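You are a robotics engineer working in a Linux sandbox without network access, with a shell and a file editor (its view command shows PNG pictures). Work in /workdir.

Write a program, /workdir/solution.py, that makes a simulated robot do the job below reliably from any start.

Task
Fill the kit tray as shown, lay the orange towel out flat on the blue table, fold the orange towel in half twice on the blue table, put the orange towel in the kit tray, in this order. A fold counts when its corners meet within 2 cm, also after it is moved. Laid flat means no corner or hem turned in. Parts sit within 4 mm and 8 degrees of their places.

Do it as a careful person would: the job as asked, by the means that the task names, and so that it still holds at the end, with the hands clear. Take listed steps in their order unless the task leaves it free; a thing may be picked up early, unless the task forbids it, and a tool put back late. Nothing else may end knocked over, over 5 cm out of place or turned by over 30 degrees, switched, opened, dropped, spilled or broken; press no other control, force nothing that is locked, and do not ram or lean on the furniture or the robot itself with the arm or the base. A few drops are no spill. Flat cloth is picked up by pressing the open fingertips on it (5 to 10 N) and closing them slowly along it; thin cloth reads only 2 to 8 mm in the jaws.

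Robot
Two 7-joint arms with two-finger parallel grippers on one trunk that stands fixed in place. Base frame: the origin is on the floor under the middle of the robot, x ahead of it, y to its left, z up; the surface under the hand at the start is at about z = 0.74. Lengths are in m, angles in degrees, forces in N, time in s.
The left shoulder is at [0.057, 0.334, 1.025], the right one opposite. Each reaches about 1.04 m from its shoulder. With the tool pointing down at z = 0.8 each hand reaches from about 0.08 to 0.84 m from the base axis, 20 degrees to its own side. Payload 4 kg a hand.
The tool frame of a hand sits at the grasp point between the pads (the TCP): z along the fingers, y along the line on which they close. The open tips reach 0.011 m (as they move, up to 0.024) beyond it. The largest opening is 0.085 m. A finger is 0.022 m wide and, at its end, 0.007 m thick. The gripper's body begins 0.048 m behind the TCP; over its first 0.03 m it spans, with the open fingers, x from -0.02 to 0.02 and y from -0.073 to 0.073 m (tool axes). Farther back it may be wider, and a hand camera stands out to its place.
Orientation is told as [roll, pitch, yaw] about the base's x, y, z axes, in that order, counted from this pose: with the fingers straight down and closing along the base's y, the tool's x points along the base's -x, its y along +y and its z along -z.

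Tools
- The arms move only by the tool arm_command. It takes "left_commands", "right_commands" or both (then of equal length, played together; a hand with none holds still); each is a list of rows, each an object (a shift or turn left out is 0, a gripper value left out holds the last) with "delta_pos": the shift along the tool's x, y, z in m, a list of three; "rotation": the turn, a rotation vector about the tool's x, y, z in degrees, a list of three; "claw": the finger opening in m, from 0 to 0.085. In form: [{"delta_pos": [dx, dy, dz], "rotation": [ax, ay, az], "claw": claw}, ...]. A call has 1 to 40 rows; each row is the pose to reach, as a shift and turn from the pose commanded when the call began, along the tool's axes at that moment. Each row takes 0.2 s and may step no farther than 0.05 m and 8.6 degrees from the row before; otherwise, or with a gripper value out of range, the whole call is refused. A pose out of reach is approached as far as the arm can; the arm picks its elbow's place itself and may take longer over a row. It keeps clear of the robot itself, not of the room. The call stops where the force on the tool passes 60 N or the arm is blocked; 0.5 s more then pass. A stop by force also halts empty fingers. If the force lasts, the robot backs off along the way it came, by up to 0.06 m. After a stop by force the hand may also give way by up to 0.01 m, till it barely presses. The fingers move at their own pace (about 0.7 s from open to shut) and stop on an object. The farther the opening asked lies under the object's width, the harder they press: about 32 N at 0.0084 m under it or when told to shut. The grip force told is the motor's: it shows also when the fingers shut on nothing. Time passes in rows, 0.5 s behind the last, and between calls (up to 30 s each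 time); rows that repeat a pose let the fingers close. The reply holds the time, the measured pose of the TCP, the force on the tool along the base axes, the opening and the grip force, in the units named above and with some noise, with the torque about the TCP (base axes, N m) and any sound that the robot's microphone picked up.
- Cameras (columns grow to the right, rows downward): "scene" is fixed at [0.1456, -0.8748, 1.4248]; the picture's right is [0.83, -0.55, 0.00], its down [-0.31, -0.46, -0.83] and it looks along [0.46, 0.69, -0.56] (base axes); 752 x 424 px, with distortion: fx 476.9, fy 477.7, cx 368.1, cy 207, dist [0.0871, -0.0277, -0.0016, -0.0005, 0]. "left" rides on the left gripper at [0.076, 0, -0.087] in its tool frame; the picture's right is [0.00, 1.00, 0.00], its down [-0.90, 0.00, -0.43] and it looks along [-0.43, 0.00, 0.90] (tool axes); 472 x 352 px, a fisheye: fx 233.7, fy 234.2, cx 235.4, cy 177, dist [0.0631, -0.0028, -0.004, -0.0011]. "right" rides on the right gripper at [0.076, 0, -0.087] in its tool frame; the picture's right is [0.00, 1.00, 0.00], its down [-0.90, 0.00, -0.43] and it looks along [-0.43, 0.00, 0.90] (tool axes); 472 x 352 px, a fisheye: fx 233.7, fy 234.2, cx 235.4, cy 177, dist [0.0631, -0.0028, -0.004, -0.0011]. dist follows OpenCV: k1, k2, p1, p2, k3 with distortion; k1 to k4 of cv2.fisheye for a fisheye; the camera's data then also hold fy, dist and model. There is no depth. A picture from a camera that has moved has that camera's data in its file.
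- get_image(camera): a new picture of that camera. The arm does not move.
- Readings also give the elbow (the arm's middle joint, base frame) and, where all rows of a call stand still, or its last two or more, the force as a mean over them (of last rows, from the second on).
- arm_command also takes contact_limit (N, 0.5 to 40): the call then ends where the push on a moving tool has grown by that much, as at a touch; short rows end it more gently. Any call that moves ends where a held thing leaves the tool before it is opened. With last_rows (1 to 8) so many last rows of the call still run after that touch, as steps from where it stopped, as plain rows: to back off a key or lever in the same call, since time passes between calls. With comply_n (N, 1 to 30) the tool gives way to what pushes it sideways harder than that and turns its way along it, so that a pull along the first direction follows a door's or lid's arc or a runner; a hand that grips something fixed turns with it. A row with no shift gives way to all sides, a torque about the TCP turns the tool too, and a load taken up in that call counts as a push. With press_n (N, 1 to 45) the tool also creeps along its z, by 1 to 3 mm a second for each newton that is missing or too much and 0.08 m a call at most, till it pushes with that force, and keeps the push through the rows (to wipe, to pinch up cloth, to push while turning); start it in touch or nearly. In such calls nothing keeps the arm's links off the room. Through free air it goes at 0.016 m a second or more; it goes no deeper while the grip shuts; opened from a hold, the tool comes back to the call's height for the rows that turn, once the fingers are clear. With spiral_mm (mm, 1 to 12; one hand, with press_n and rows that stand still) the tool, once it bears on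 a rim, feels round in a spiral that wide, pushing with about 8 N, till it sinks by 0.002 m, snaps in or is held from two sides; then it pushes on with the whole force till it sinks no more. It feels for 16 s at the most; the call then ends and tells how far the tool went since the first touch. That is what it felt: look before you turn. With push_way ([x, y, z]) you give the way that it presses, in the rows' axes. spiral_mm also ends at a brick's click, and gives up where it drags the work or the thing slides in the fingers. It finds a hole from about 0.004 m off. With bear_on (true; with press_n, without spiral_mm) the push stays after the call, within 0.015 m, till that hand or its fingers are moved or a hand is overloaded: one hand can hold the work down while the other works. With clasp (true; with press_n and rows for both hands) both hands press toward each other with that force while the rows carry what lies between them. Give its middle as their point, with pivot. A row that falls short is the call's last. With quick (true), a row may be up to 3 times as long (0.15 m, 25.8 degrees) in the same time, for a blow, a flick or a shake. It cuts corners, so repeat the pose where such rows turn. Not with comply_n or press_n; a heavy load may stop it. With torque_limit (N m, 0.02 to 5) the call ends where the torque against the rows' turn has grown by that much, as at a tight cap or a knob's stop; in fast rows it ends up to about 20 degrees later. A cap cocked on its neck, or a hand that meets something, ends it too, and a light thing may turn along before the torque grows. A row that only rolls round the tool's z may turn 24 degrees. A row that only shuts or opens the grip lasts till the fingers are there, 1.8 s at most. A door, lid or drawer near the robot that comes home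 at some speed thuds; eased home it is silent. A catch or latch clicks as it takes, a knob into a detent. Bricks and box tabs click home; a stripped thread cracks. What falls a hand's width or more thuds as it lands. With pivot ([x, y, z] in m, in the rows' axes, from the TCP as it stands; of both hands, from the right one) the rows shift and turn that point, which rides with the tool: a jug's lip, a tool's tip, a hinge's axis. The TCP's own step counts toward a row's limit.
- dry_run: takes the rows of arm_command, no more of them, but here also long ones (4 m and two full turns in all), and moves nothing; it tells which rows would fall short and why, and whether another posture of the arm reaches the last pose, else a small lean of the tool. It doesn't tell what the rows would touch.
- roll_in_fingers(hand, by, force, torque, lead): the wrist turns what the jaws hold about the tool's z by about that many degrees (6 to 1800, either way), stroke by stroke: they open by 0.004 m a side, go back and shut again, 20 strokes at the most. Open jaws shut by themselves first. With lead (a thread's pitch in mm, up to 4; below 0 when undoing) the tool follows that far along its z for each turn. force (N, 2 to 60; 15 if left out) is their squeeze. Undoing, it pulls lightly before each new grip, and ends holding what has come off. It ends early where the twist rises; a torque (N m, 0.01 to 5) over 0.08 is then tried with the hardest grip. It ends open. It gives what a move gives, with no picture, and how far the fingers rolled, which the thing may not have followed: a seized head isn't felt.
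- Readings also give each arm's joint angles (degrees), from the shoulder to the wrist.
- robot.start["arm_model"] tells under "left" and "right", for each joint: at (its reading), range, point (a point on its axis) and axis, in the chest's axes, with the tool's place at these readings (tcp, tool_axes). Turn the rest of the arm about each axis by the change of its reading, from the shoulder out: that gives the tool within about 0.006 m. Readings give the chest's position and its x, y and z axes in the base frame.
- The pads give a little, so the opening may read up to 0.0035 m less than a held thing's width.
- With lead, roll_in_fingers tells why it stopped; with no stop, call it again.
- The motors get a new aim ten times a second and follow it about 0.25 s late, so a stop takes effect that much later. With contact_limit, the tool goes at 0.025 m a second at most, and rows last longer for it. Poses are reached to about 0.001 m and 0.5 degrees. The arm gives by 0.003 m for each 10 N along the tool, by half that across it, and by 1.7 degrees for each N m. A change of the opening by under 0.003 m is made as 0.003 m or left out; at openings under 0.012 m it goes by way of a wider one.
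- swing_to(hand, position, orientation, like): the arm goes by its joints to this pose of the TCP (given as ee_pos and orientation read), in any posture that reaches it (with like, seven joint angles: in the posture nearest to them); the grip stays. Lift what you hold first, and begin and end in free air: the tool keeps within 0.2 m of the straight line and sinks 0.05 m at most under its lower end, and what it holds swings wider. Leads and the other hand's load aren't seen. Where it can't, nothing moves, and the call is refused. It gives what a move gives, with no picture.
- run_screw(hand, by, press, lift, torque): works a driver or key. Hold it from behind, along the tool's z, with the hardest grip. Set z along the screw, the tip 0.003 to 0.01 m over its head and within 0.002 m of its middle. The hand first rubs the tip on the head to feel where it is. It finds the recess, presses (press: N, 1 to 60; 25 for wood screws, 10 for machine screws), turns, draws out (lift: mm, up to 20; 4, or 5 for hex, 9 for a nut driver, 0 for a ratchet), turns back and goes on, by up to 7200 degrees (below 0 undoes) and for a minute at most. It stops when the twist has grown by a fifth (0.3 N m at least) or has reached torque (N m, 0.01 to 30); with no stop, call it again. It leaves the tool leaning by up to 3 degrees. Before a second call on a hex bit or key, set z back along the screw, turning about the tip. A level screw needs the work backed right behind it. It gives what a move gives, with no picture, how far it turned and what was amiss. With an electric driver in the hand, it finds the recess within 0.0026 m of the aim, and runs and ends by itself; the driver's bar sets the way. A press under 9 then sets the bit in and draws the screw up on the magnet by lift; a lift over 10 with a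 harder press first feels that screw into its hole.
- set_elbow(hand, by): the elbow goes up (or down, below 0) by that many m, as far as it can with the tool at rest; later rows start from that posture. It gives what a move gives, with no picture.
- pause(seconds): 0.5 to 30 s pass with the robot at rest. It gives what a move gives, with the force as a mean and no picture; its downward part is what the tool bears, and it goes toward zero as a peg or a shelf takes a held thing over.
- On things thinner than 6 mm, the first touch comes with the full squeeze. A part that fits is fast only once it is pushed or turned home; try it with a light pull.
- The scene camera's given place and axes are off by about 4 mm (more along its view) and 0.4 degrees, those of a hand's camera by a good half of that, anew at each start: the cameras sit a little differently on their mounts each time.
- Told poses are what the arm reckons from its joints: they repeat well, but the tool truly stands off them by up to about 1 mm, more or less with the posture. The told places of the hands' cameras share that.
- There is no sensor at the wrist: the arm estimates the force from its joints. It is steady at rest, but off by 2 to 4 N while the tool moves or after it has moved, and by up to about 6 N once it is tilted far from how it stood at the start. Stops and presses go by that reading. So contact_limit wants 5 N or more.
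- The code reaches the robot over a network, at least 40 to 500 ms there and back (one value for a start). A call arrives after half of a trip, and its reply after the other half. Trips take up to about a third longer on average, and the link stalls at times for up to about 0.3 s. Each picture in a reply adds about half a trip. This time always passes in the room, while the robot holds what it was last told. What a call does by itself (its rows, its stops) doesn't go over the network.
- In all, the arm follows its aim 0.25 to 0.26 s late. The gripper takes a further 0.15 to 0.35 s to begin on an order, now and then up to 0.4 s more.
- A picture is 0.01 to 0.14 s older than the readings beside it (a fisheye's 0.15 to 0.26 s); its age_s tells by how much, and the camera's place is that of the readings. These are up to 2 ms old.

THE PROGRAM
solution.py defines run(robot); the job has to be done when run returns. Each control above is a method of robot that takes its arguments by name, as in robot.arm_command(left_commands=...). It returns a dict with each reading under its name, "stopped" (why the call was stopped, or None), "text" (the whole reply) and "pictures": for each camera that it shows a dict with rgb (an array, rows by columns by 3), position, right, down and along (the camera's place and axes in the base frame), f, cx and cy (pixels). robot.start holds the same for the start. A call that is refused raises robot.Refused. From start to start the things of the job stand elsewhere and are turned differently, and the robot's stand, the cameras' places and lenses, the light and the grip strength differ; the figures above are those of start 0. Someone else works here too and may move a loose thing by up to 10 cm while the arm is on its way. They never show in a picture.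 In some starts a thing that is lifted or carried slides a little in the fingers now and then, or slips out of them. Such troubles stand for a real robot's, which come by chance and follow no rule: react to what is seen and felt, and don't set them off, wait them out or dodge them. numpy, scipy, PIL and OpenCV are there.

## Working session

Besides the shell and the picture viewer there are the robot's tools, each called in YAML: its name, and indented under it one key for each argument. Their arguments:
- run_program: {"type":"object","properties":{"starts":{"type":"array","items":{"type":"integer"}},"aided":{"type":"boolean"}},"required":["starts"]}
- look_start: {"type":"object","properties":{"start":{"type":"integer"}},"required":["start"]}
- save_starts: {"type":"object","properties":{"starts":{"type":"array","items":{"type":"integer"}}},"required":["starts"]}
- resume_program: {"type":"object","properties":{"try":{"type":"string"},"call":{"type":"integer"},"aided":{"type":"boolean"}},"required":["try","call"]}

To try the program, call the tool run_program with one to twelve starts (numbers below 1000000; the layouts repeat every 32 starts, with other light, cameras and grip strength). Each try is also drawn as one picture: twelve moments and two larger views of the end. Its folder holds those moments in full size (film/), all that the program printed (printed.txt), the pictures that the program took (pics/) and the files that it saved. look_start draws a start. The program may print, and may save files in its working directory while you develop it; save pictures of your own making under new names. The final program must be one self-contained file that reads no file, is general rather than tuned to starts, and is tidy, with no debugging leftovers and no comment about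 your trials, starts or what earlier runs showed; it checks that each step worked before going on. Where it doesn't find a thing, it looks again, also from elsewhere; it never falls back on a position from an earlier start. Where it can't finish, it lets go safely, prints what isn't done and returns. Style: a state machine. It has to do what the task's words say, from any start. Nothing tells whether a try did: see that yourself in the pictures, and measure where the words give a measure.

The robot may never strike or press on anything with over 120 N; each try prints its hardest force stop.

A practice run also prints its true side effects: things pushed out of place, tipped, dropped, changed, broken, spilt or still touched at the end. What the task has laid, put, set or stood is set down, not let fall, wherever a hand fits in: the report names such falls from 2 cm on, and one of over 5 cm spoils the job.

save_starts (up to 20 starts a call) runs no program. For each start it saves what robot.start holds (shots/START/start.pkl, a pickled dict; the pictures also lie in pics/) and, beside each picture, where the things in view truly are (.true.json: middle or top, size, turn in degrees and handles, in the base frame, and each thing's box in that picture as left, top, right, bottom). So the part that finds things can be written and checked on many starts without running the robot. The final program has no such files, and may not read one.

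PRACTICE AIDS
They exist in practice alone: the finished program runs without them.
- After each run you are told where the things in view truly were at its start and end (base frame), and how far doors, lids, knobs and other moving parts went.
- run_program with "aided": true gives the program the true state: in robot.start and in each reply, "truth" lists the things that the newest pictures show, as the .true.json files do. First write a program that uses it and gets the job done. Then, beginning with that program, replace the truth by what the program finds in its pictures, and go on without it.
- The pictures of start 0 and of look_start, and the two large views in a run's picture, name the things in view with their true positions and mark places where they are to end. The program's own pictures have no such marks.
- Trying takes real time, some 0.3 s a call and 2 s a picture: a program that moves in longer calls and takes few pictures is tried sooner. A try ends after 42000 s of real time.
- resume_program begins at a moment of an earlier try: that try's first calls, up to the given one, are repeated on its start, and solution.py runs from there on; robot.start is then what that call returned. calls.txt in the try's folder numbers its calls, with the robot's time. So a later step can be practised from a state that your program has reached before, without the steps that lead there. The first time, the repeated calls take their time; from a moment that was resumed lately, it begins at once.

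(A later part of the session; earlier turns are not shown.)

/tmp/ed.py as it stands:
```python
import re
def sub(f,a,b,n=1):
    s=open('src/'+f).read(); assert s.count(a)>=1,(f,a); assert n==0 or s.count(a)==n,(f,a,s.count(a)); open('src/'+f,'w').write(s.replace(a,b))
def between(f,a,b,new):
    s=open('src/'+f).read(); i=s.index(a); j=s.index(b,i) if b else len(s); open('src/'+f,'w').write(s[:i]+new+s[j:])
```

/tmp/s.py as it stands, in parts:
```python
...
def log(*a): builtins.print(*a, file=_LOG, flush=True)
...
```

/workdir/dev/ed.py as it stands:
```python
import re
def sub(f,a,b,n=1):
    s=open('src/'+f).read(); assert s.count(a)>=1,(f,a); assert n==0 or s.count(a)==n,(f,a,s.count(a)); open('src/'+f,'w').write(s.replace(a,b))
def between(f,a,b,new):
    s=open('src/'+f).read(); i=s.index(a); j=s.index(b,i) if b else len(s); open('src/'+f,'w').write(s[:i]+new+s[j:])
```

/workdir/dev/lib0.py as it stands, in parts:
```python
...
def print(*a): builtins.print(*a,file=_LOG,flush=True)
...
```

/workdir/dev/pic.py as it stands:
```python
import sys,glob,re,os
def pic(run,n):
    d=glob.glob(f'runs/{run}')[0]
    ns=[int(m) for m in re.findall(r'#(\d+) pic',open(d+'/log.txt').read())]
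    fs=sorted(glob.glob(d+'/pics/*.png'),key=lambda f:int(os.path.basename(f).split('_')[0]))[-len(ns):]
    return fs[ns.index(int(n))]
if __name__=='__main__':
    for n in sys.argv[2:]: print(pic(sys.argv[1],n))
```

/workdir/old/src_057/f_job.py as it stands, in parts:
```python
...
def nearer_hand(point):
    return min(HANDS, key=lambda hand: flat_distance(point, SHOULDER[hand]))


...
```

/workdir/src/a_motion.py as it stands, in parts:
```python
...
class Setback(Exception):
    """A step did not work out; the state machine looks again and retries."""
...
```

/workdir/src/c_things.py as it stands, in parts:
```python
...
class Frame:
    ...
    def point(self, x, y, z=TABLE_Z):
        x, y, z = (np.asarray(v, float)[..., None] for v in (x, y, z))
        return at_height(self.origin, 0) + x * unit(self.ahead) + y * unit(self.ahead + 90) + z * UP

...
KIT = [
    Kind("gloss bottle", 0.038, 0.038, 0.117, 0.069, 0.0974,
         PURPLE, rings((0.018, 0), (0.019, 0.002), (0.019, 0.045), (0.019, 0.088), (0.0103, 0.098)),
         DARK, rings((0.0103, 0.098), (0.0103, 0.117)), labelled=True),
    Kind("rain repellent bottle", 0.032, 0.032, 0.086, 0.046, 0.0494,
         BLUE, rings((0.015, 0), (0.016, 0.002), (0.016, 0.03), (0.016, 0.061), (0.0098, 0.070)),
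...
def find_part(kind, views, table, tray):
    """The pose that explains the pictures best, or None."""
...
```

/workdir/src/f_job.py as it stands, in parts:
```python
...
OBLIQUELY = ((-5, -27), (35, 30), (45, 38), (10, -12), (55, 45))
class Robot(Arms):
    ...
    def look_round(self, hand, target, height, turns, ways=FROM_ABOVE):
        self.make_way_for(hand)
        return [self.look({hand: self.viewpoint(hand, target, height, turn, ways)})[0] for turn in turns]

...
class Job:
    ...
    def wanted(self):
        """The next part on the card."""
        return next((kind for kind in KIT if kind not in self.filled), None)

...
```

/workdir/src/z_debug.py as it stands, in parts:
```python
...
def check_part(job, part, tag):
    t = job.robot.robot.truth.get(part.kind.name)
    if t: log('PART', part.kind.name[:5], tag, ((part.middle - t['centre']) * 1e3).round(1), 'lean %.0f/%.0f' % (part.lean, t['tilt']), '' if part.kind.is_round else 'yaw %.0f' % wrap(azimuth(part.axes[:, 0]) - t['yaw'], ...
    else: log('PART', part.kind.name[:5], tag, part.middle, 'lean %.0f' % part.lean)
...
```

```bash
cd /workdir; ls runs/090_start218; ls runs/090_start218/pics | wc -l; ls runs/090_start218/pics | tail -30; sed -n 380,760p solution.py
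```

```text
calls.txt
film
film.png
pics
printed.txt
solution.py
322
570_left.json
570_left.png
571_right.json
571_right.png
575_left.json
575_left.png
581_left.json
581_left.png
582_right.json
582_right.png
585_left.json
585_left.png
591_left.json
591_left.png
592_right.json
592_right.png
595_left.json
595_left.png
601_left.json
601_left.png
602_right.json
602_right.png
605_left.json
605_left.png
610_right.json
610_right.png
613_right.json
613_right.png
616_right.json
616_right.png
@dataclass(frozen=True)
class Frame:
    """A level frame: its origin, and the azimuth of its x axis."""
    origin: np.ndarray
    ahead: float

    def point(self, x, y, z=TABLE_Z):
        x, y, z = (np.asarray(v, float)[..., None] for v in (x, y, z))
        return at_height(self.origin, 0) + x * unit(self.ahead) + y * unit(self.ahead + 90) + z * UP

    def coordinates(self, points):
        d = np.asarray(points) - self.origin
        return d @ unit(self.ahead), d @ unit(self.ahead + 90)

    def nudged(self, x, y, turn):
        return replace(self, origin=self.point(x, y), ahead=self.ahead + turn)


@dataclass(frozen=True)
class Table(Frame):
    """The origin is the point of the near edge that lies closest to the robot."""
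    right_end: float
    left_end: float

    FREE_DEPTH = 0.39  # the card and the carton stand behind this

    def carries(self, points, margin=0.0):
        x, y = self.coordinates(points)
        return (x > margin) & (x < 0.55) & (y > self.right_end + margin) & (y < self.left_end - margin)


def find_table(views):
    grid = Frame(np.zeros(3), 0).point(*np.mgrid[0:1.3:0.004, -1.2:1.2:0.004])
    blue = np.any([view.labels_at(grid) == TABLE for view in views], axis=0)
    points = grid[largest_blob(ndimage.binary_opening(blue, iterations=3))]
    if len(points) < 6000:
        raise Setback("the blue table is not in sight")
    outline = points[cv2.convexHull(np.float32(points[:, :2]), returnPoints=False).ravel()]
    sides = [(a, b) for a, b in itertools.combinations(outline, 2) if flat_distance(a, b) > 0.3]

    def support(side):
        normal = unit(wrap(azimuth(side[1] - side[0]) + 90, 180))
        depth = (points - side[0]) @ normal
        return np.count_nonzero(abs(depth) < 0.008) if depth.min() > -0.008 and side[0] @ normal > 0.1 else 0

    a, b = max(sides, key=support)
    ahead = wrap(azimuth(b - a) + 90, 180)
    along = outline @ unit(ahead + 90)
    return Table(unit(ahead) * (a @ unit(ahead)), ahead, along.min(), along.max())


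class Tray(Frame):
    """The origin is the middle of the row of pockets."""
    FLOOR_Z, SEAT_Z, INSERT_Z, RIM_Z = 0.744, 0.748, 0.770, 0.772
    HALF_WIDTH, NEAR_END, FAR_END, WALL = 0.126, -0.282, 0.038, 0.005
    INSERT_HALF_DEPTH = 0.034

    def pocket(self, kind):
        return self.point(0, kind.pocket_y, self.SEAT_Z)

    @property
    def bed_middle(self):
        """The bed is the dark compartment that takes the towel."""
        return self.point((self.NEAR_END - self.INSERT_HALF_DEPTH) / 2, 0)

    def bed_corners(self):
        return self.point([self.NEAR_END, -self.INSERT_HALF_DEPTH] * 2,
                          [self.HALF_WIDTH] * 2 + [-self.HALF_WIDTH] * 2, self.RIM_Z)

    def bed_holds(self, points):
        x, y = self.coordinates(points)
        return np.max([self.NEAR_END - x, x + self.INSERT_HALF_DEPTH, abs(y) - self.HALF_WIDTH]) < self.WALL

    def surface_z(self, points):
        """The height of the tray, or of the table beside it, under these points."""
        x, y = self.coordinates(points)
        inside = np.minimum(np.minimum(x - self.NEAR_END, self.FAR_END - x), self.HALF_WIDTH - abs(y))
        return np.select([inside < 0, inside < self.WALL, x > -self.INSERT_HALF_DEPTH],
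                         [TABLE_Z, self.RIM_Z, self.INSERT_Z], self.FLOOR_Z)


@lru_cache
def insert_edges():
    """Points on the edges of the light insert, and the directions toward their light side."""
    def rectangle(y, half_x, half_y, light):
        for sign in (1, -1):
            for s in np.arange(0.003 - half_y, half_y - 0.002, 0.003):
                yield sign * half_x, y + s, sign * light, 0
            for s in np.arange(0.003 - half_x, half_x - 0.002, 0.003):
                yield s, y + sign * half_y, 0, sign * light

    rows = list(rectangle(0, Tray.INSERT_HALF_DEPTH, Tray.HALF_WIDTH - 0.0035, -1))
    for kind in KIT:
        if kind.is_round:
            radius = kind.width / 2 + 0.001
            rows += [(radius * np.cos(a), kind.pocket_y + radius * np.sin(a), np.cos(a), np.sin(a))
                     for a in np.arange(0, 2 * np.pi, 0.003 / radius)]
        else:
            rows += rectangle(kind.pocket_y, kind.length / 2 + 0.001, kind.width / 2 + 0.001, 1)
    return np.array(rows).T


def fit_tray(guess, view):
    """Lays the insert's edges over the picture. Returns the tray and the share of edges that show."""
    x, y, toward_x, toward_y = insert_edges()
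    brightness = np.ascontiguousarray(view.rgb[..., 0])

    def contrast(tray, spread):
        offsets = spread * np.array([[1], [0.5], [-0.5], [-1]])
        points = tray.point(x + offsets * toward_x, y + offsets * toward_y, Tray.INSERT_Z)
        rise = [0.5, 0.5, -0.5, -0.5] @ view.sample(brightness, points)
        return np.tanh(3 * rise) * (view.labels_at(points) != UNSEEN).all(0)

    tray = guess
    for spread in (0.006, 0.002):
        best, _ = climb(lambda d: contrast(tray.nudged(*d), spread).sum(), [0, 0, 0],
                        [spread / 2, spread / 2, 300 * spread], 4)
        tray = tray.nudged(*best)
    return tray, np.mean(contrast(tray, 0.003) > 0.25)


def calibrate(tray, views):
    """How the camera sits off on its mount (a shift and a turn, in tool axes), from
    pictures of the insert taken with the hand turned different ways."""
    x, y, toward_x, toward_y = insert_edges()
    offsets = np.linspace(-0.003, 0.003, 13)[:, None]
    sightings = []
    for view in views:
        seen, _ = fit_tray(tray, view)
        points = seen.point(x + offsets * toward_x, y + offsets * toward_y, Tray.INSERT_Z)
        rise = np.diff(view.sample(np.ascontiguousarray(view.rgb[..., 0]), points), axis=0)
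        weight = np.maximum(rise, 0) ** 2 + 1e-9
        edge = (weight * (offsets[1:] + offsets[:-1]) / 2).sum(0) / weight.sum(0)
        clear = (rise.sum(0) > 0.12) & (view.labels_at(points) != UNSEEN).all(0)
        if clear.mean() < 0.5:
            raise Setback("the tray's pockets do not show clearly")
        pixels = view.project(seen.point(x + edge * toward_x, y + edge * toward_y, Tray.INSERT_Z))
        sightings.append((view, pixels, clear))

    scale = np.array([0.002] * 3 + [0.2] * 3 + [0.02, 0.02, 5])

    def misfit(unknowns):
        mount_error, nudge = np.split(unknowns * scale, [6])
        misses = [3 * unknowns]
        for view, pixels, clear in sightings:
            a, b = tray.nudged(*nudge).coordinates(view.remounted(mount_error).on_plane(pixels, Tray.INSERT_Z))
            misses.append(1000 * ((a - x) * toward_x + (b - y) * toward_y)[clear])
        return np.concatenate(misses)

    fit = least_squares(misfit, np.zeros(9))
    if fit.fun.std() > 0.9 or abs(fit.x[:6]).max() > 4:
        raise Setback("the pictures of the tray do not agree")
    return (fit.x * scale)[:6]


def find_tray(table, views):
    """Searches the table for the insert's pattern of light and dark."""
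    cell = 0.003
    x, y = np.mgrid[0.1:0.55:cell, table.right_end - 0.05:table.left_end:cell]
    grid = table.point(x, y, Tray.INSERT_Z)
    edge_x, edge_y, toward_x, toward_y = insert_edges()
    found = []
    for view in views:
        picture = view.sample(np.minimum(view.rgb[..., 0], view.rgb[..., 2]), grid)
        matches = []
        for turn in range(-24, 25, 3):
            stencil = np.zeros((71, 101), np.float32)
            for sign in (1, -1):
                spots = Frame(np.zeros(3), turn).point(edge_x + 0.004 * sign * toward_x,
                                                       edge_y + 0.004 * sign * toward_y)
                np.add.at(stencil, tuple(np.round(spots[:, :2] / cell + [35, 50]).astype(int).T), sign)
            match = cv2.filter2D(picture, -1, stencil)
            matches.append((match.max(), turn, grid.reshape(-1, 3)[match.argmax()]))
        _, turn, middle = max(matches, key=lambda m: m[0])
        found.append(fit_tray(Tray(middle, table.ahead + turn), view))
    tray, share = max(found, key=lambda f: f[1])
    return tray if share > 0.4 else None


# ---------------------------------------------------------------- the kit's parts

def rings(*profile):
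    """Points of a solid of revolution, from (radius, height) pairs."""
    return np.array([r * unit(a) + z * UP for r, z in profile for a in range(0, 360, 15)])


@dataclass(frozen=True, eq=False)
class Kind:
    """A part of the kit; its own z runs from the foot to the cap."""
    name: str
    width: float
    length: float
    height: float
    grip_height: float
    pocket_y: float
    body_colour: int
    body: np.ndarray
    cap_colour: int
    cap: np.ndarray
    labelled: bool = False
    give: float = 0.0015  # how much less than its width it reads in the jaws

    @property
    def is_round(self):
        return self.width == self.length


# In the order of the card's steps.
KIT = [
    Kind("gloss bottle", 0.038, 0.038, 0.117, 0.069, 0.0974,
         PURPLE, rings((0.018, 0), (0.019, 0.002), (0.019, 0.045), (0.019, 0.088), (0.0103, 0.098)),
         DARK, rings((0.0103, 0.098), (0.0103, 0.117)), labelled=True),
    Kind("rain repellent bottle", 0.032, 0.032, 0.086, 0.046, 0.0494,
         BLUE, rings((0.015, 0), (0.016, 0.002), (0.016, 0.03), (0.016, 0.061), (0.0098, 0.070)),
         DARK, rings((0.0098, 0.070), (0.0098, 0.086)), labelled=True),
    Kind("scent vial", 0.022, 0.022, 0.066, 0.046, 0.0086,
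         GREEN, rings((0.0105, 0), (0.0105, 0.047)), LIGHT, rings((0.0105, 0.047), (0.0095, 0.066))),
    Kind("wax pot", 0.052, 0.052, 0.048, 0.042, -0.0433,
         YELLOW, rings((0.0255, 0), (0.0255, 0.036)), DARK, rings((0.025, 0.036), (0.025, 0.048))),
    Kind("applicator block", 0.028, 0.042, 0.052, 0.044, -0.0993,
         RED, box_points((-0.014, 0.014), (-0.021, 0.021), (0, 0.042), 0.02),
         DARK, box_points((-0.013, 0.013), (-0.020, 0.020), (0.042, 0.052), 0.02), give=0.005),
]


@dataclass(frozen=True)
class Part:
    kind: Kind
    middle: np.ndarray
    axes: np.ndarray
    is_seated: bool = False

    def place(self, points):
        """From the part's own frame into the base frame."""
        return self.middle + (points - UP * self.kind.height / 2) @ self.axes.T

    @property
    def points(self):
        return self.place(np.vstack([self.kind.body, self.kind.cap]))

    def contains_any(self, points):
        own = (points - self.middle) @ self.axes + UP * self.kind.height / 2
        return any(((own > solid.min(0)) & (own < solid.max(0))).all(1).any()
                   for solid in (self.kind.body, self.kind.cap))

    @property
    def lean(self):
        return np.degrees(np.arccos(np.clip(self.axes[2, 2], -1, 1)))

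    def moved(self, x, y, z=0.0, turn=0.0, tip=0.0):
        """Shifted, turned about the upright, and tipped farther the way that it leans."""
        hinge = unit(azimuth(self.axes[:, 2]) + 90)
        rotation = cv2.Rodrigues(UP * np.radians(turn))[0] @ cv2.Rodrigues(hinge * np.radians(tip))[0]
        return replace(self, middle=self.middle + [x, y, z], axes=rotation @ self.axes)


def seated(kind, tray):
    """The part as it stands in its pocket."""
    axes = Rotation.from_euler("z", tray.ahead + 90, degrees=True).as_matrix()
    return Part(kind, tray.pocket(kind) + UP * kind.height / 2, axes, is_seated=True)


class Match:
    """Tells how well a part in a given pose agrees with the colours in one picture."""
    ZOOM = 3

    def __init__(self, kind, view, tray):
        self.view = view
        body, cap = np.full((2, ORANGE + 1), -0.4, np.float32)
        body[[GREY, LIGHT, BLUISH]] = (0, 0.4, 0.5) if kind.labelled else (-0.5, -0.8, -0.2)
        cap[[DARK, GREY, LIGHT, BLUISH]] = (0.8, 0.5, -0.2, 0.1) if kind.cap_colour == DARK else (-0.4, 0.3, 0.8, 0.1)
        body[[TABLE, kind.body_colour]], cap[[TABLE, kind.body_colour]] = (-1, 1), -1
        body[[UNSEEN, OTHER]] = cap[[UNSEEN, OTHER]] = 0
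        bed = np.zeros_like(view.labels)
        convex_fill(bed, view.project(tray.bed_corners()), 1)
        dark_anyway = bed & np.isin(view.labels, (DARK, GREY))
        layers = [np.minimum(worth[view.labels], 1 - dark_anyway) for worth in (body, cap)]
        layers.append(np.float32(view.labels == kind.body_colour))
        self.body, self.cap, self.own = (cv2.resize(layer, None, fx=self.ZOOM, fy=self.ZOOM) for layer in layers)

    def tally(self, part):
        """Of the pixels that the part covers: their worth, how many tell anything, how many have its colour."""
        floor = [-np.inf, -np.inf, Tray.INSERT_Z if part.is_seated else 0]
        solids = [np.maximum(part.place(solid), floor) for solid in (part.kind.body, part.kind.cap)]
        outlines = [(self.view.project(solid) + 0.5) * self.ZOOM - 0.5 for solid in solids]
        size = self.body.shape[::-1]
        low = np.clip(np.vstack(outlines).min(0) - 1, 0, size).astype(int)
        high = np.clip(np.vstack(outlines).max(0) + 2, 0, size).astype(int)
        if (high <= low).any():
            return 0.0, 0, 0.0
        canvas = np.zeros((high - low)[::-1], np.uint8)
        cap_in_front = (self.view.position - solids[1][0]) @ part.axes[:, 2] > 0
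        for piece in (0, 1) if cap_in_front else (1, 0):
            convex_fill(canvas, outlines[piece] - low, piece + 1)
        window = np.s_[low[1]:high[1], low[0]:high[0]]
        worths = np.r_[self.body[window][canvas == 1], self.cap[window][canvas == 2]]
        return worths.sum(), np.count_nonzero(worths), self.own[window][canvas > 0].sum()

    def score(self, part):
        return self.tally(part)[0]

    def quality(self, part):
        worth, count, _ = self.tally(part)
        return worth / max(count, 200)


def resting_turns(kind):
    """The ways in which the part can rest: on its foot, on a side, on its cap."""
    spins = [0] if kind.is_round else [0, 90]
    turns = [0] if kind.is_round else range(0, 180, 30)
    leans = (0, 180) if kind.height < 2 * kind.width else (0,)
    angles = [(turn, lean, 0) for lean in leans for turn in turns]
    angles += [(turn, 90, spin) for turn in range(0, 360, 30) for spin in spins]
    return Rotation.from_euler("ZYZ", angles, degrees=True).as_matrix()


def refine(part, matches, step=0.004, free=False):
    """Shifts and turns the part to its best agreement; free lets it also rise and tip."""
    turn = 0 if part.kind.is_round and abs(part.axes[2, 2]) > 0.999 else 8
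    best, _ = climb(lambda d: sum(match.score(part.moved(*d)) for match in matches),
                    np.zeros(5), [step, step, step * free, turn, 8 * free], 5)
    return part.moved(*best)


def find_part(kind, views, table, tray):
    """The pose that explains the pictures best, or None."""
    matches = [Match(kind, view, tray) for view in views]
    sightings = []
    for view in views:
        _, _, stats, centroids = cv2.connectedComponentsWithStats(np.uint8(view.labels == kind.body_colour))
        blobs = [(area, pixel) for area, pixel in zip(stats[1:, cv2.CC_STAT_AREA], centroids[1:])
                 if area > 6 and table.carries(view.on_plane(pixel, TABLE_Z + 0.03), -0.03)]
        sightings += [(view, pixel) for _, pixel in sorted(blobs, key=lambda blob: -blob[0])[:3]]
    guesses = {}
    for (number, (view, pixel)), axes in itertools.product(enumerate(sightings), resting_turns(kind)):
        part = Part(kind, np.zeros(3), axes)
        body, bottom = part.place(UP * kind.body[:, 2].max() / 2), part.points[:, 2].min()
        for level, behind in itertools.product((TABLE_Z, Tray.FLOOR_Z, Tray.INSERT_Z), (0, 0.35 * kind.width)):
            sighted = view.on_plane(pixel, level + body[2] - bottom)
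            guess = part.moved(*sighted + behind * unit(azimuth(sighted - view.position)) - body)
            if level == TABLE_Z or abs(tray.surface_z(guess.middle) - level) < 0.003:
                score = sum(match.score(guess) for match in matches)
                guesses.setdefault((number, round(part.lean), level), []).append((score, guess))
    leaders = sorted((max(group, key=lambda g: g[0]) for group in guesses.values()), key=lambda g: -g[0])
    leaders = [guess for _, guess in leaders]
    fits = [refine(guess, matches) for stance in (0, 90, 180)
            for guess in [guess for guess in leaders if round(guess.lean) == stance][:3]]
    if not fits:
        return None
    if not kind.is_round:
        fits += [refine(part.moved(0, 0, 0, turn), matches) for part in fits for turn in (60, 120)]

    def evidence(part):
        worth, _, own = np.sum([match.tally(part) for match in matches], axis=0)
        return min(worth, 6 * own) * (1.1 if part.lean < 1 else 1) * (1.25 if part.is_seated else 1)

    in_pocket = refine(seated(kind, tray), matches, step=0.002)
    if flat_distance(in_pocket.middle, tray.pocket(kind)) < 0.012:
        fits.append(in_pocket)
    part = max(fits, key=evidence)
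    if part.lean > 1 and len(views) > 1:
        propped = refine(part, matches, free=True)
        if evidence(propped) > 1.1 * evidence(part) and propped.points[:, 2].min() > TABLE_Z - 0.004:
            part = propped
    covered = max(match.tally(part)[1] for match in matches)
    return part if max(match.quality(part) for match in matches) > 0.24 and evidence(part) > 0.1 * covered else None


# ---------------------------------------------------------------- planning the parts' moves

class Terrain:
    """The heights of all that stands on the table."""
    CELL, CORNER, SHAPE = 0.002, np.array([-0.2, -1.0]), (450, 1000)
    CROWDING = ((0.0, np.inf), (0.002, 4.0), (0.004, 2.2), (0.008, 1.2), (0.014, 0.5))  # gap, cost

    def __init__(self, table, tray, parts, heaps, failed_poses):
        self.table, self.failed_poses = table, failed_poses
        x, y = np.indices(self.SHAPE) * self.CELL + self.CORNER[:, None, None]
        behind, beside = x - Table.FREE_DEPTH, y - table.coordinates(tray.origin)[1]
        card = np.clip(2.5 * behind, 0, 0.27) * (beside < 0.29)
        carton = 0.125 * (behind > 0.06) * (beside < 0.64)
```

```bash
cd /workdir && rm -f view/a.png; python3 - <<'EOF'
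from PIL import Image
d='runs/090_start218/pics/'
n=['602_right','610_right','613_right','616_right']
im=Image.new('RGB',(944,704))
for i,k in enumerate(n): im.paste(Image.open(d+k+'.png'),(472*(i%2),352*(i//2)))
im.save('view/a.png')
EOF
cat runs/090_start218/pics/602_right.json; cat dev/off.py; cat dev/partdata.py | head -60
```

```text
{"position": [0.6697, -0.444, 1.1816], "right": [-0.1779, -0.9841, 0.0018], "down": [-0.9588, 0.1737, 0.2251], "along": [-0.2219, 0.0382, -0.9744], "f": 233.7, "cx": 235.4, "cy": 177.0, "fy": 234.2, "dist": [0.0631, -0.0028, -0.004, -0.0011], "model": "fisheye", "age_s": 0.185}import sys,glob,json,re,pickle,os
sys.path.insert(0,'dev')
for _f in sorted(glob.glob('src/[a-y]_*.py')): exec(compile(open(_f).read(),_f,'exec'))
import cam; from data import frames
np.set_printoptions(precision=4,suppress=True,linewidth=200)
def state(f,k):
    h=f[:-4].split('_')[-1]; last=None
    for l in open(os.path.dirname(f)+'/../log.txt'):
        m=re.match(r'\s+#(\d+) [\d.]+ (\w) (\[.*?\]) (\[.*?\]) F .*? w ([-\d.]+)',l)
        if m and int(m[1])<k and m[2]==h[0]: last=m
    y,r,t=Rotation.from_euler('xyz',eval(last[4]),degrees=True).as_euler('ZXY',degrees=True)
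    return Pose(np.array(eval(last[3])),wrap(y-180),t,-r),float(last[5])
def view(f,k): return View(cam.load(f),*state(f,k))
PAL=np.uint8([[0,0,0],[255,0,255],[230,190,150],[70,70,70],[255,255,255],[200,0,130],[255,0,0],[0,170,0],[0,255,255],[0,0,255],[0,140,255]])
def bgr(v): return np.clip(v.rgb[:,:,::-1]*255,0,255).astype(np.uint8).copy()
def tile(ims,cols,out='view/a.png'):
    H=max(i.shape[0] for i in ims);W=max(i.shape[1] for i in ims)
    ims=[np.pad(i,((0,H-i.shape[0]),(0,W-i.shape[1]),(0,0))) for i in ims]
    while len(ims)%cols: ims.append(ims[0]*0)
    cv2.imwrite(out,np.vstack([np.hstack(ims[i:i+cols]) for i in range(0,len(ims),cols)]))
from pic import pic
PAL=np.uint8([[0,0,0],[255,0,255],[230,190,150],[50,50,50],[130,130,130],[255,255,255],[255,160,160],[200,0,130],[255,0,0],[0,170,0],[0,255,255],[0,0,255],[0,140,255]])
@lru_cache
def _shots(run): return pickle.load(open(glob.glob(f'runs/{run}')[0]+'/views.pkl','rb'))
def shot(run,n):
    s=_shots(run)[n]
    return View(cam.load(pic(run,n)),Pose(*s['pose']),s['width']).remounted(s['mount']),s['truth']
def tagged(pattern,tag):
    for d in sorted(glob.glob(f'runs/{pattern}')):
        n=None
        for l in open(d+'/log.txt'):
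            if (m:=re.match(r'\s+#(\d+) pic [lr]',l)): n=int(m[1])
            elif re.search(tag,l): yield os.path.basename(d),n,l.strip()
def true_part(k,T):
    t=T[k.name]; return Part(k,np.array(t['centre']),np.eye(3)).moved(0,0,0,t['yaw'])
def draw_part(im,v,part,z=1,col=(0,255,0)):
    for s in (part.kind.body,part.kind.cap):
        cv2.polylines(im,[cv2.convexHull(np.int32(((v.project(part.place(s))+.5)*z-.5)*16))],True,col,1,cv2.LINE_AA,4)
exec(open('dev/off.py').read())
import random
def sightings(pat='0[4-7]*',share=.04,seed=0):
    rnd=random.Random(seed)
    for d in sorted(glob.glob('runs/'+pat)):
        if not os.path.exists(d+'/log.txt') or not os.path.exists(d+'/views.pkl'): continue
        ns=[]; run=d[5:]; seen=0
        if len(glob.glob(d+'/pics/*.png'))<len(re.findall(r'#\d+ pic',open(d+'/log.txt').read())): continue
        for l in open(d+'/log.txt'):
            if (m:=re.match(r'\s+#(\d+) pic [lr]',l)): ns.append(int(m[1]))
            elif (m:=re.match(r'PART (.{5}) (survey|close).*?\[(.*)\] lean (\d+)/(\d+)',l)):
                e=np.linalg.norm(np.array(m[3].split(),float)[:2]); tag='bad' if e>25 else 'fallen' if int(m[5])>15 else 'ok'
                if tag=='fallen': seen+=1
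                if (tag=='ok' and rnd.random()>share*(3 if m[1]=='wax p' else 1)) or (tag=='fallen' and seen>6): continue
                S=[shot(run,n) for n in ns[-(3 if m[2]=='survey' else 2):]]; T=S[-1][1]; t=T['kit tray_top']
                tray=Tray(np.array(t['top'])+.157*unit(t['yaw']+90),t['yaw']+90); b=T['blue table_top']; a=b['yaw']+90
                o=unit(a)*(np.array(b['top'])@unit(a)-.368); y=np.array(b['top'])@unit(a+90); table=Table(o,a,y-.6,y+.6)
                k=next(k for k in KIT if k.name[:5]==m[1])
                yield dict(name='%s:%d %s %s'%(run,ns[-1],m[1],m[2]),tag=tag,views=[s[0] for s in S],tray=tray,table=table,kind=k,true=T[k.name])
```

View /workdir/view/a.png

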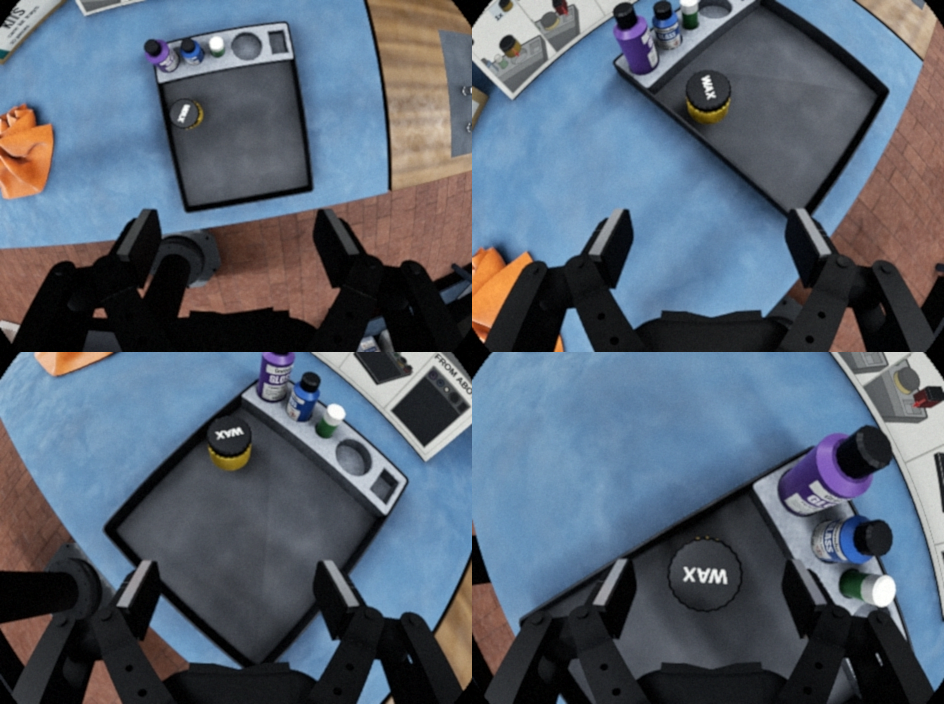

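```bash
cd /workdir && cat > dev/reg.py <<'EOF'
import glob,re,numpy as np,sys
def off(s): return np.array([list(map(float,x.split())) for x in re.findall(r'\(([^)]*)\)',s)])
def load(runs):
    rows=[]
    for f in sorted(glob.glob('runs/*/log.txt')):
        run=f.split('/')[1]
        if run[:3] not in runs: continue
        t4=t2=None;g=None;v=''
        for l in open(f):
            if l.startswith('SETBACK V'): v=l.split()[1]
            if l.startswith('GRIP'): g=float(re.findall(r'[\d.]+',l)[0])*1e3
            if l.startswith('TOWEL2'): t2=off(l)
            m=re.match(r'TOWEL([45]) area \S+ size (\d+) (\d+) (.*) MAX (\d+)',l)
            if m and m[1]=='4': t4=(int(m[2]),off(m[4]))
            elif m and t4: rows.append(dict(run=run,v=v,t2=t2,s4=t4[0],o4=t4[1],s5=int(m[2]),o5=off(m[4]),mx=int(m[5]),g=g)); t4=None
    return rows
if __name__=='__main__':
    R=load(sys.argv[1:])
    for r in sorted(R,key=lambda r:r['o4'][2,1]): print(r['run'][:3],r['run'][9:],r['v'],'T4',r['s4'],r['o4'][:,1].astype(int),'g%.1f'%r['g'],'T5',r['s5'],r['o5'][:,1].astype(int),'x',int(r['o5'][2,0]),r['mx'])
EOF
python3 dev/reg.py 055 062 073 077 089
```

```text
077 179 V0 T4 179 [-18 -19 -21] g9.2 T5 188 [-11 -10  -4] x -30 31
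077 173 V0 T4 176 [-10 -19 -20] g12.0 T5 180 [-10 -14  -9] x -5 15
073 163 V0 T4 185 [-15 -16 -19] g11.3 T5 189 [-14 -14  -8] x -2 14
073 160 V0 T4 180 [ -8 -10 -17] g11.9 T5 181 [-10  -3 -10] x 5 11
055 118 V0 T4 177 [ -9 -16 -16] g10.6 T5 188 [ -7 -10   1] x -8 11
055 121 V1 T4 176 [-11 -15 -16] g14.9 T5 181 [-13 -13  -9] x -7 14
073 165 V0 T4 181 [-13 -14 -16] g12.7 T5 185 [-15 -16 -13] x -7 16
089 203 V1 T4 179 [-14 -15 -15] g13.2 T5 187 [-17 -16 -10] x 1 17
055 119 V1 T4 179 [-13 -14 -14] g13.2 T5 186 [-15 -15  -7] x -5 15
062 145 V0 T4 182 [-15 -14 -14] g12.0 T5 189 [-13 -11  -6] x 3 15
077 174 V0 T4 177 [-14 -15 -14] g14.8 T5 180 [-14 -13  -5] x -1 14
077 175 V0 T4 181 [-13 -13 -14] g14.0 T5 188 [-15 -12  -5] x -2 15
089 200 V0 T4 177 [-11 -14 -14] g12.7 T5 184 [-15 -14  -8] x -4 15
089 205 V1 T4 178 [ -8 -13 -14] g12.4 T5 191 [ -5 -10   2] x -7 12
077 177 V0 T4 178 [-10 -15 -13] g11.2 T5 187 [-9 -9 -2] x -8 10
077 181 V0 T4 181 [-14 -13 -13] g11.2 T5 188 [-8 -4  4] x -5 12
089 204 V0 T4 177 [-11 -14 -13] g12.0 T5 190 [-13 -15   0] x -3 15
055 125 V1 T4 178 [-12 -16 -12] g12.2 T5 184 [-14 -13  -3] x -2 14
062 142 V0 T4 178 [-15 -15 -12] g13.7 T5 183 [-15 -12  -6] x -3 16
062 706 V0 T4 181 [-16 -14 -12] g12.0 T5 188 [-11 -14  -8] x -3 14
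073 164 V0 T4 183 [-20 -15 -12] g9.6 T5 195 [-15  -9   4] x -6 19
073 166 V0 T4 180 [-12 -13 -12] g12.4 T5 183 [-14 -13  -5] x -2 15
077 178 V0 T4 177 [-10 -14 -12] g12.3 T5 188 [ -8 -10   3] x -2 13
089 195 V1 T4 178 [-10 -13 -12] g15.2 T5 185 [-10  -9  -2] x 0 10
062 146 V0 T4 176 [ -8 -13 -11] g11.6 T5 187 [-2 -4  9] x -4 13
073 167 V0 T4 181 [-13 -11 -11] g12.3 T5 191 [-10  -7   2] x -4 12
077 171 V0 T4 178 [-12 -14 -11] g11.5 T5 185 [-12 -13  -4] x -1 13
077 172 V0 T4 181 [-12 -15 -11] g11.6 T5 193 [-12 -11   0] x -4 13
077 173 V0 T4 178 [ -6 -18 -11] g11.2 T5 181 [  4 -12  -2] x -2 21
055 117 V1 T4 178 [-15 -11 -10] g12.4 T5 187 [-7 -4  6] x -4 13
055 120 V0 T4 176 [-12 -14 -10] g11.2 T5 187 [-7 -2  9] x -6 17
062 642 V0 T4 178 [-14 -13 -10] g11.8 T5 190 [-10  -8   7] x -1 17
073 159 V0 T4 175 [-12 -14 -10] g10.8 T5 188 [-9 -9  7] x 3 17
073 168 V0 T4 177 [ -8 -12 -10] g10.8 T5 190 [-6 -7  5] x -2 14
073 169 V0 T4 181 [-12 -13 -10] g12.0 T5 191 [-9 -9  4] x -3 13
089 199 V1 T4 183 [-15 -12 -10] g10.8 T5 198 [-13 -10  11] x 7 25
089 201 V1 T4 178 [-10 -13 -10] g10.8 T5 195 [-11 -10   7] x 1 18
055 123 V1 T4 182 [-17 -14  -9] g10.8 T5 191 [-11  -5   4] x -4 14
062 141 V0 T4 182 [-13 -12  -9] g11.5 T5 187 [-10 -11  -3] x -17 18
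062 148 V0 T4 178 [-12 -11  -9] g12.7 T5 187 [-9 -6  5] x -7 15
077 170 V0 T4 177 [-13 -14  -9] g11.2 T5 187 [-12  -8   2] x -9 17
077 180 V0 T4 181 [-13 -11  -9] g10.9 T5 190 [-11  -9   7] x -3 18
089 196 V0 T4 179 [ -2 -13  -9] g11.9 T5 184 [ -2 -12   2] x -11 14
089 197 V1 T4 182 [-15 -14  -9] g10.4 T5 196 [-13 -13   1] x -5 14
089 198 V0 T4 179 [ -9 -10  -9] g11.7 T5 185 [-8 -8  0] x -2 10
089 202 V0 T4 179 [-10 -11  -9] g12.2 T5 192 [-11 -10   6] x -2 17
055 126 V0 T4 181 [ -9 -13  -8] g10.8 T5 191 [-5 -5  7] x -5 16
055 128 V0 T4 181 [-10  -9  -8] g13.6 T5 192 [-5  0  8] x 0 14
073 161 V0 T4 174 [-11 -10  -8] g12.4 T5 186 [-8 -6  7] x 1 15
055 124 V0 T4 184 [-14 -10  -7] g10.3 T5 194 [-10  -1   7] x -4 18
055 127 V1 T4 175 [-9 -9 -7] g13.3 T5 185 [-6 -8  7] x -5 15
055 122 V0 T4 185 [-11  -9  -6] g13.3 T5 189 [-8 -3  7] x -6 16
062 143 V0 T4 181 [-11  -9  -6] g11.5 T5 188 [-6 -2  7] x 4 13
062 144 V0 T4 185 [-13 -10  -6] g12.4 T5 191 [-9 -3 12] x -6 22
073 866 V0 T4 184 [-14 -10  -6] g12.5 T5 194 [-4 -7  4] x 2 11
077 176 V0 T4 180 [-12 -11  -6] g11.2 T5 192 [-12  -7   8] x -17 25
062 147 V0 T4 177 [-3 -7 -5] g12.8 T5 186 [-1  1 12] x 3 14
073 834 V0 T4 181 [-11 -12  -5] g11.2 T5 190 [-14 -17   0] x -16 22
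089 206 V0 T4 177 [-12  -7  -5] g11.6 T5 184 [-9 -4  6] x 7 16
089 197 V1 T4 183 [-9 -8 -4] g11.1 T5 192 [-10  -6   6] x 16 17
```

```bash
cd /workdir && cat > /tmp/e.py <<'EOF'
exec(open('dev/ed.py').read())
sub('f_job.py', '''        for kind in KIT:
            if kind not in self.filled and (part := find_part(kind, views, table, self.tray)):
                self.loose[kind] = part
                check_part(self, part, "survey")
            elif kind is self.wanted:
                raise Setback(f"the {kind.name} is not in sight")
        return self.choose_move
''', '''        seen = {kind: part for kind in KIT
                if kind not in self.filled and (part := find_part(kind, views, table, self.tray))}
        self.loose.update(seen)
        check_part(self, seen, "survey")
        return self.choose_move if self.wanted in seen else self.search_tray

    def search_tray(self):
        """Looks into the tray at a slant, as a dark cap does not show against its floor."""
        spot = self.tray.point(-0.12 + self.variation, 0.0)
        views = self.robot.look_round(nearer_hand(spot), spot, 0.28, (-45, 45), OBLIQUELY)
        part = find_part(self.wanted, views, self.table, self.tray)
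        if not part:
            raise Setback(f"the {self.wanted.name} is not in sight")
        self.loose[self.wanted] = part
        return self.choose_move
''', 1)
EOF
python3 /tmp/e.py; cat src/z_debug.py; cat dev/cam.py | head -30; sed -n 1,12p runs/090_start218/calls.txt; tail -22 runs/090_start218/calls.txt | cut -c1-200
```

```text
# ---- development only
import builtins, pickle, time as _time
_LOG = open('log.txt', 'w')
def log(*a): builtins.print(*a, file=_LOG, flush=True)
np.set_printoptions(precision=4, suppress=True, linewidth=200)
class Spy:
    def __init__(s, robot):
        s.r = robot; s.start = robot.start; s.Refused = robot.Refused; s.n = 0; s.truth = {}; s.truths = {}; s.note(robot.start)
    def note(s, r):
        for t in r.get('truth') or []:
            s.truth[t['name'] + ('_top' if 'top' in t else '')] = t
        if r.get('pictures'):
            pass
    def __getattr__(s, name):
        def call(**kw):
            try: r = getattr(s.r, name)(**kw)
            except s.r.Refused as e:
                log('   REFUSED', name, e); raise
            s.n += 1; s.note(r)
            if name == 'get_image': log('   #%d pic %s' % (s.n, kw['camera']))
            elif 'time' in r:
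                hs = [h for h in HANDS if h + '_commands' in kw or kw.get('hand') == h]
                ex = [l for l in r['text'].split('\n') if not l.startswith(('left_', 'right_', 'chest', 'time', 'truth', 'left joints', 'right joints'))]
                o = {k: v for k, v in kw.items() if not k.endswith('_commands') and k not in ('hand', 'position', 'orientation', 'like', 'push_way')}
                for h in hs:
                    log('   #%d %.1f' % (s.n, r['time']), h[0], r[h + '_ee_pos'], r[h + '_orientation'], 'F', r[h + '_contact_force'], 'w', r[h + '_width'], r[h + '_grasp_force'], 'q', [round(q) for q in r[h + '_joint angles']], o or '', ex or '')
            return r
        return call
Pose.__repr__ = lambda s: '<%.3f %.3f %.3f h%.0f t%.0f r%.0f>' % (*s.p, s.head, s.tilt, s.roll)
def check_tray(job, share):
    t = job.robot.robot.truth.get('kit tray_top')
    if t: log('TRAY share %.2f' % share, ((job.tray.origin - t['top'] - .157 * unit(t['yaw'] + 90))[:2] * 1e3).round(1), '%.1f' % (job.tray.ahead - t['yaw'] - 90))
def check_part(job, part, tag):
    t = job.robot.robot.truth.get(part.kind.name)
    if t: log('PART', part.kind.name[:5], tag, ((part.middle - t['centre']) * 1e3).round(1), 'lean %.0f/%.0f' % (part.lean, t['tilt']), '' if part.kind.is_round else 'yaw %.0f' % wrap(azimuth(part.axes[:, 0]) - t['yaw'], 180))
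    else: log('PART', part.kind.name[:5], tag, part.middle, 'lean %.0f' % part.lean)
def check_held(job):
    if job.robot.robot.truth:
        job.robot.view(job.held.hand); check_part(job, job.held.carried_to(job.robot.pose(job.held.hand)), 'held')
_SHOTS = {}
_view = Robot.view
def _spy_view(s, hand, *a, **k):
    v = _view(s, hand, *a, **k); p = v.pose
    _SHOTS[s.robot.n] = dict(hand=hand, pose=(p.p, p.head, p.tilt, p.roll), width=v.width, mount=s.mount_error.get(hand, np.zeros(6)), truth=dict(s.robot.truth))
    pickle.dump(_SHOTS, open('views.pkl', 'wb'))
    return v
Robot.view = _spy_view
def check_towel(job, layers):
    t = job.robot.robot.truth.get('orange towel'); tw = job.towel
    log('TABLE', *job.table.origin[:2], job.table.ahead, job.table.coordinates(job.bench.point(.2, 0))[1])
    head = 'TOWEL%d area %.2f size %.0f %.0f' % (layers, tw.area / .35**2, *np.multiply(tw.size, 1e3)) + ('' if tw.is_smooth or layers == 1 else ' ROUGH')
    if not t: return log(head)
    c = np.array(t['own_corners']); side = np.linalg.norm(c - np.roll(c, -1, 0), axis=1)
    if layers == 1:
        job.order = [np.linalg.norm(c - p, axis=1).argmin() for p in tw.box]
        return log(head, 'open %.2f top %.0f' % (t['lies_open'], 1e3 * (t['top_z'] - .74)), 'sides', np.int32(side * 1e3))
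    c = c[job.order][::-1]; f = azimuth(tw.box[0] - tw.box[1]) - 90 + 0 * (layers == 5)
    off = lambda i, j: '(%.0f %.0f)' % tuple(1e3 * np.array(Frame(c[j], f).coordinates(c[i])))
    if layers == 2: log(head, 'L', off(3, 0), 'R', off(2, 1), 'top %.0f' % (1e3 * (t['top_z'] - .74)))
    else: log(head, off(3, 0), off(2, 0), off(1, 0), 'MAX %.0f' % (1e3 * max(flat_distance(a, b) for a in c for b in c)), 'z', np.int32(1e3 * (c[[0, 3, 2, 1], 2] - .74)))
def check_glance(job, hand, layers, seen, expected):
    t = job.robot.robot.truth.get('orange towel'); f = lambda v: '(%.0f %.0f)' % tuple(v[:2] * 1e3)
    extra = ''
    if t and layers == 1: extra = 'true' + f(np.array(t['own_corners'])[job.order][3 - HANDS.index(hand)] - seen)
    log('GLANCE', hand[0], f(seen - expected), extra)
Job.snap = lambda *a: None
import numpy as np, json, cv2
def load(path):
    p=json.load(open(path[:-4]+'.json'))
    for k in ('position','right','down','along','dist'): p[k]=np.array(p[k])
    p['rgb']=cv2.imread(path)[:,:,::-1].copy(); return p
def project(p,X):
    d=np.asarray(X)-p['position']; x=d@p['right'];y=d@p['down'];z=d@p['along'];k=p['dist']
    if p['model']=='fisheye':
        r=np.hypot(x,y)+1e-12; t=np.arctan2(r,z); t2=t*t
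        s=t*(1+t2*(k[0]+t2*(k[1]+t2*(k[2]+t2*k[3]))))/r; a,b=x*s,y*s
    else:
        x=x/z;y=y/z;r2=x*x+y*y;s=1+r2*(k[0]+r2*(k[1]+r2*k[4]))
        a=x*s+2*k[2]*x*y+k[3]*(r2+2*x*x); b=y*s+k[2]*(r2+2*y*y)+2*k[3]*x*y
    return np.stack([p['f']*a+p['cx'],p['fy']*b+p['cy']],-1)
def ortho(p,c,half,z,res=0.001,grid=0.05):
    n=int(round(2*half/res)); i=np.arange(n)
    X,Y=np.meshgrid(c[0]+half-(i+.5)*res,c[1]+half-(i+.5)*res,indexing='ij')
    uv=project(p,np.stack([X,Y,np.full_like(X,z)],-1)).astype(np.float32)
    im=cv2.remap(p['rgb'][:,:,::-1].copy(),uv[...,0],uv[...,1],cv2.INTER_CUBIC)
    f=lambda q:(int(round((c[1]+half-q[1])/res-.5)),int(round((c[0]+half-q[0])/res-.5)))
    if grid:
        for x in np.arange(np.ceil((c[0]-half)/grid)*grid,c[0]+half,grid):
            cv2.putText(im,'%.2f'%x,(0,f((x,0))[1]+4),0,0.35,(0,0,255),1)
            for y in np.arange(np.ceil((c[1]-half)/grid)*grid,c[1]+half,grid):
                cv2.drawMarker(im,f((x,y)),(0,0,0),0,5); cv2.putText(im,'%.2f'%y,(f((0,y))[0]-12,n-3),0,0.35,(0,0,255),1)
    return im,f
1 1.1 s pause
2 9.3 s swing_to
3 17.4 s swing_to
4 19.2 s arm_command
5 19.9 s arm_command
6 20.0 s get_image
7 20.2 s get_image
8 23.9 s arm_command
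9 27.3 s arm_command
10 28.0 s arm_command
11 28.1 s get_image
12 31.0 s arm_command
546 1016.1 s arm_command
547 1020.0 s arm_command
548 1020.8 s arm_command
549 1020.9 s get_image
550 1021.0 s get_image
551 1023.8 s arm_command
552 1024.6 s arm_command
553 1024.7 s get_image
554 1031.3 s arm_command
555 1034.1 s arm_command
556 1034.9 s arm_command
557 1035.1 s get_image
558 1039.5 s arm_command
559 1040.3 s arm_command
560 1040.4 s get_image
561 1044.8 s arm_command
562 1045.6 s arm_command
563 1045.7 s get_image
564 1046.5 s arm_command
565 1047.9 s arm_command
566 1052.7 s arm_command
567 1056.4 s swing_to
```

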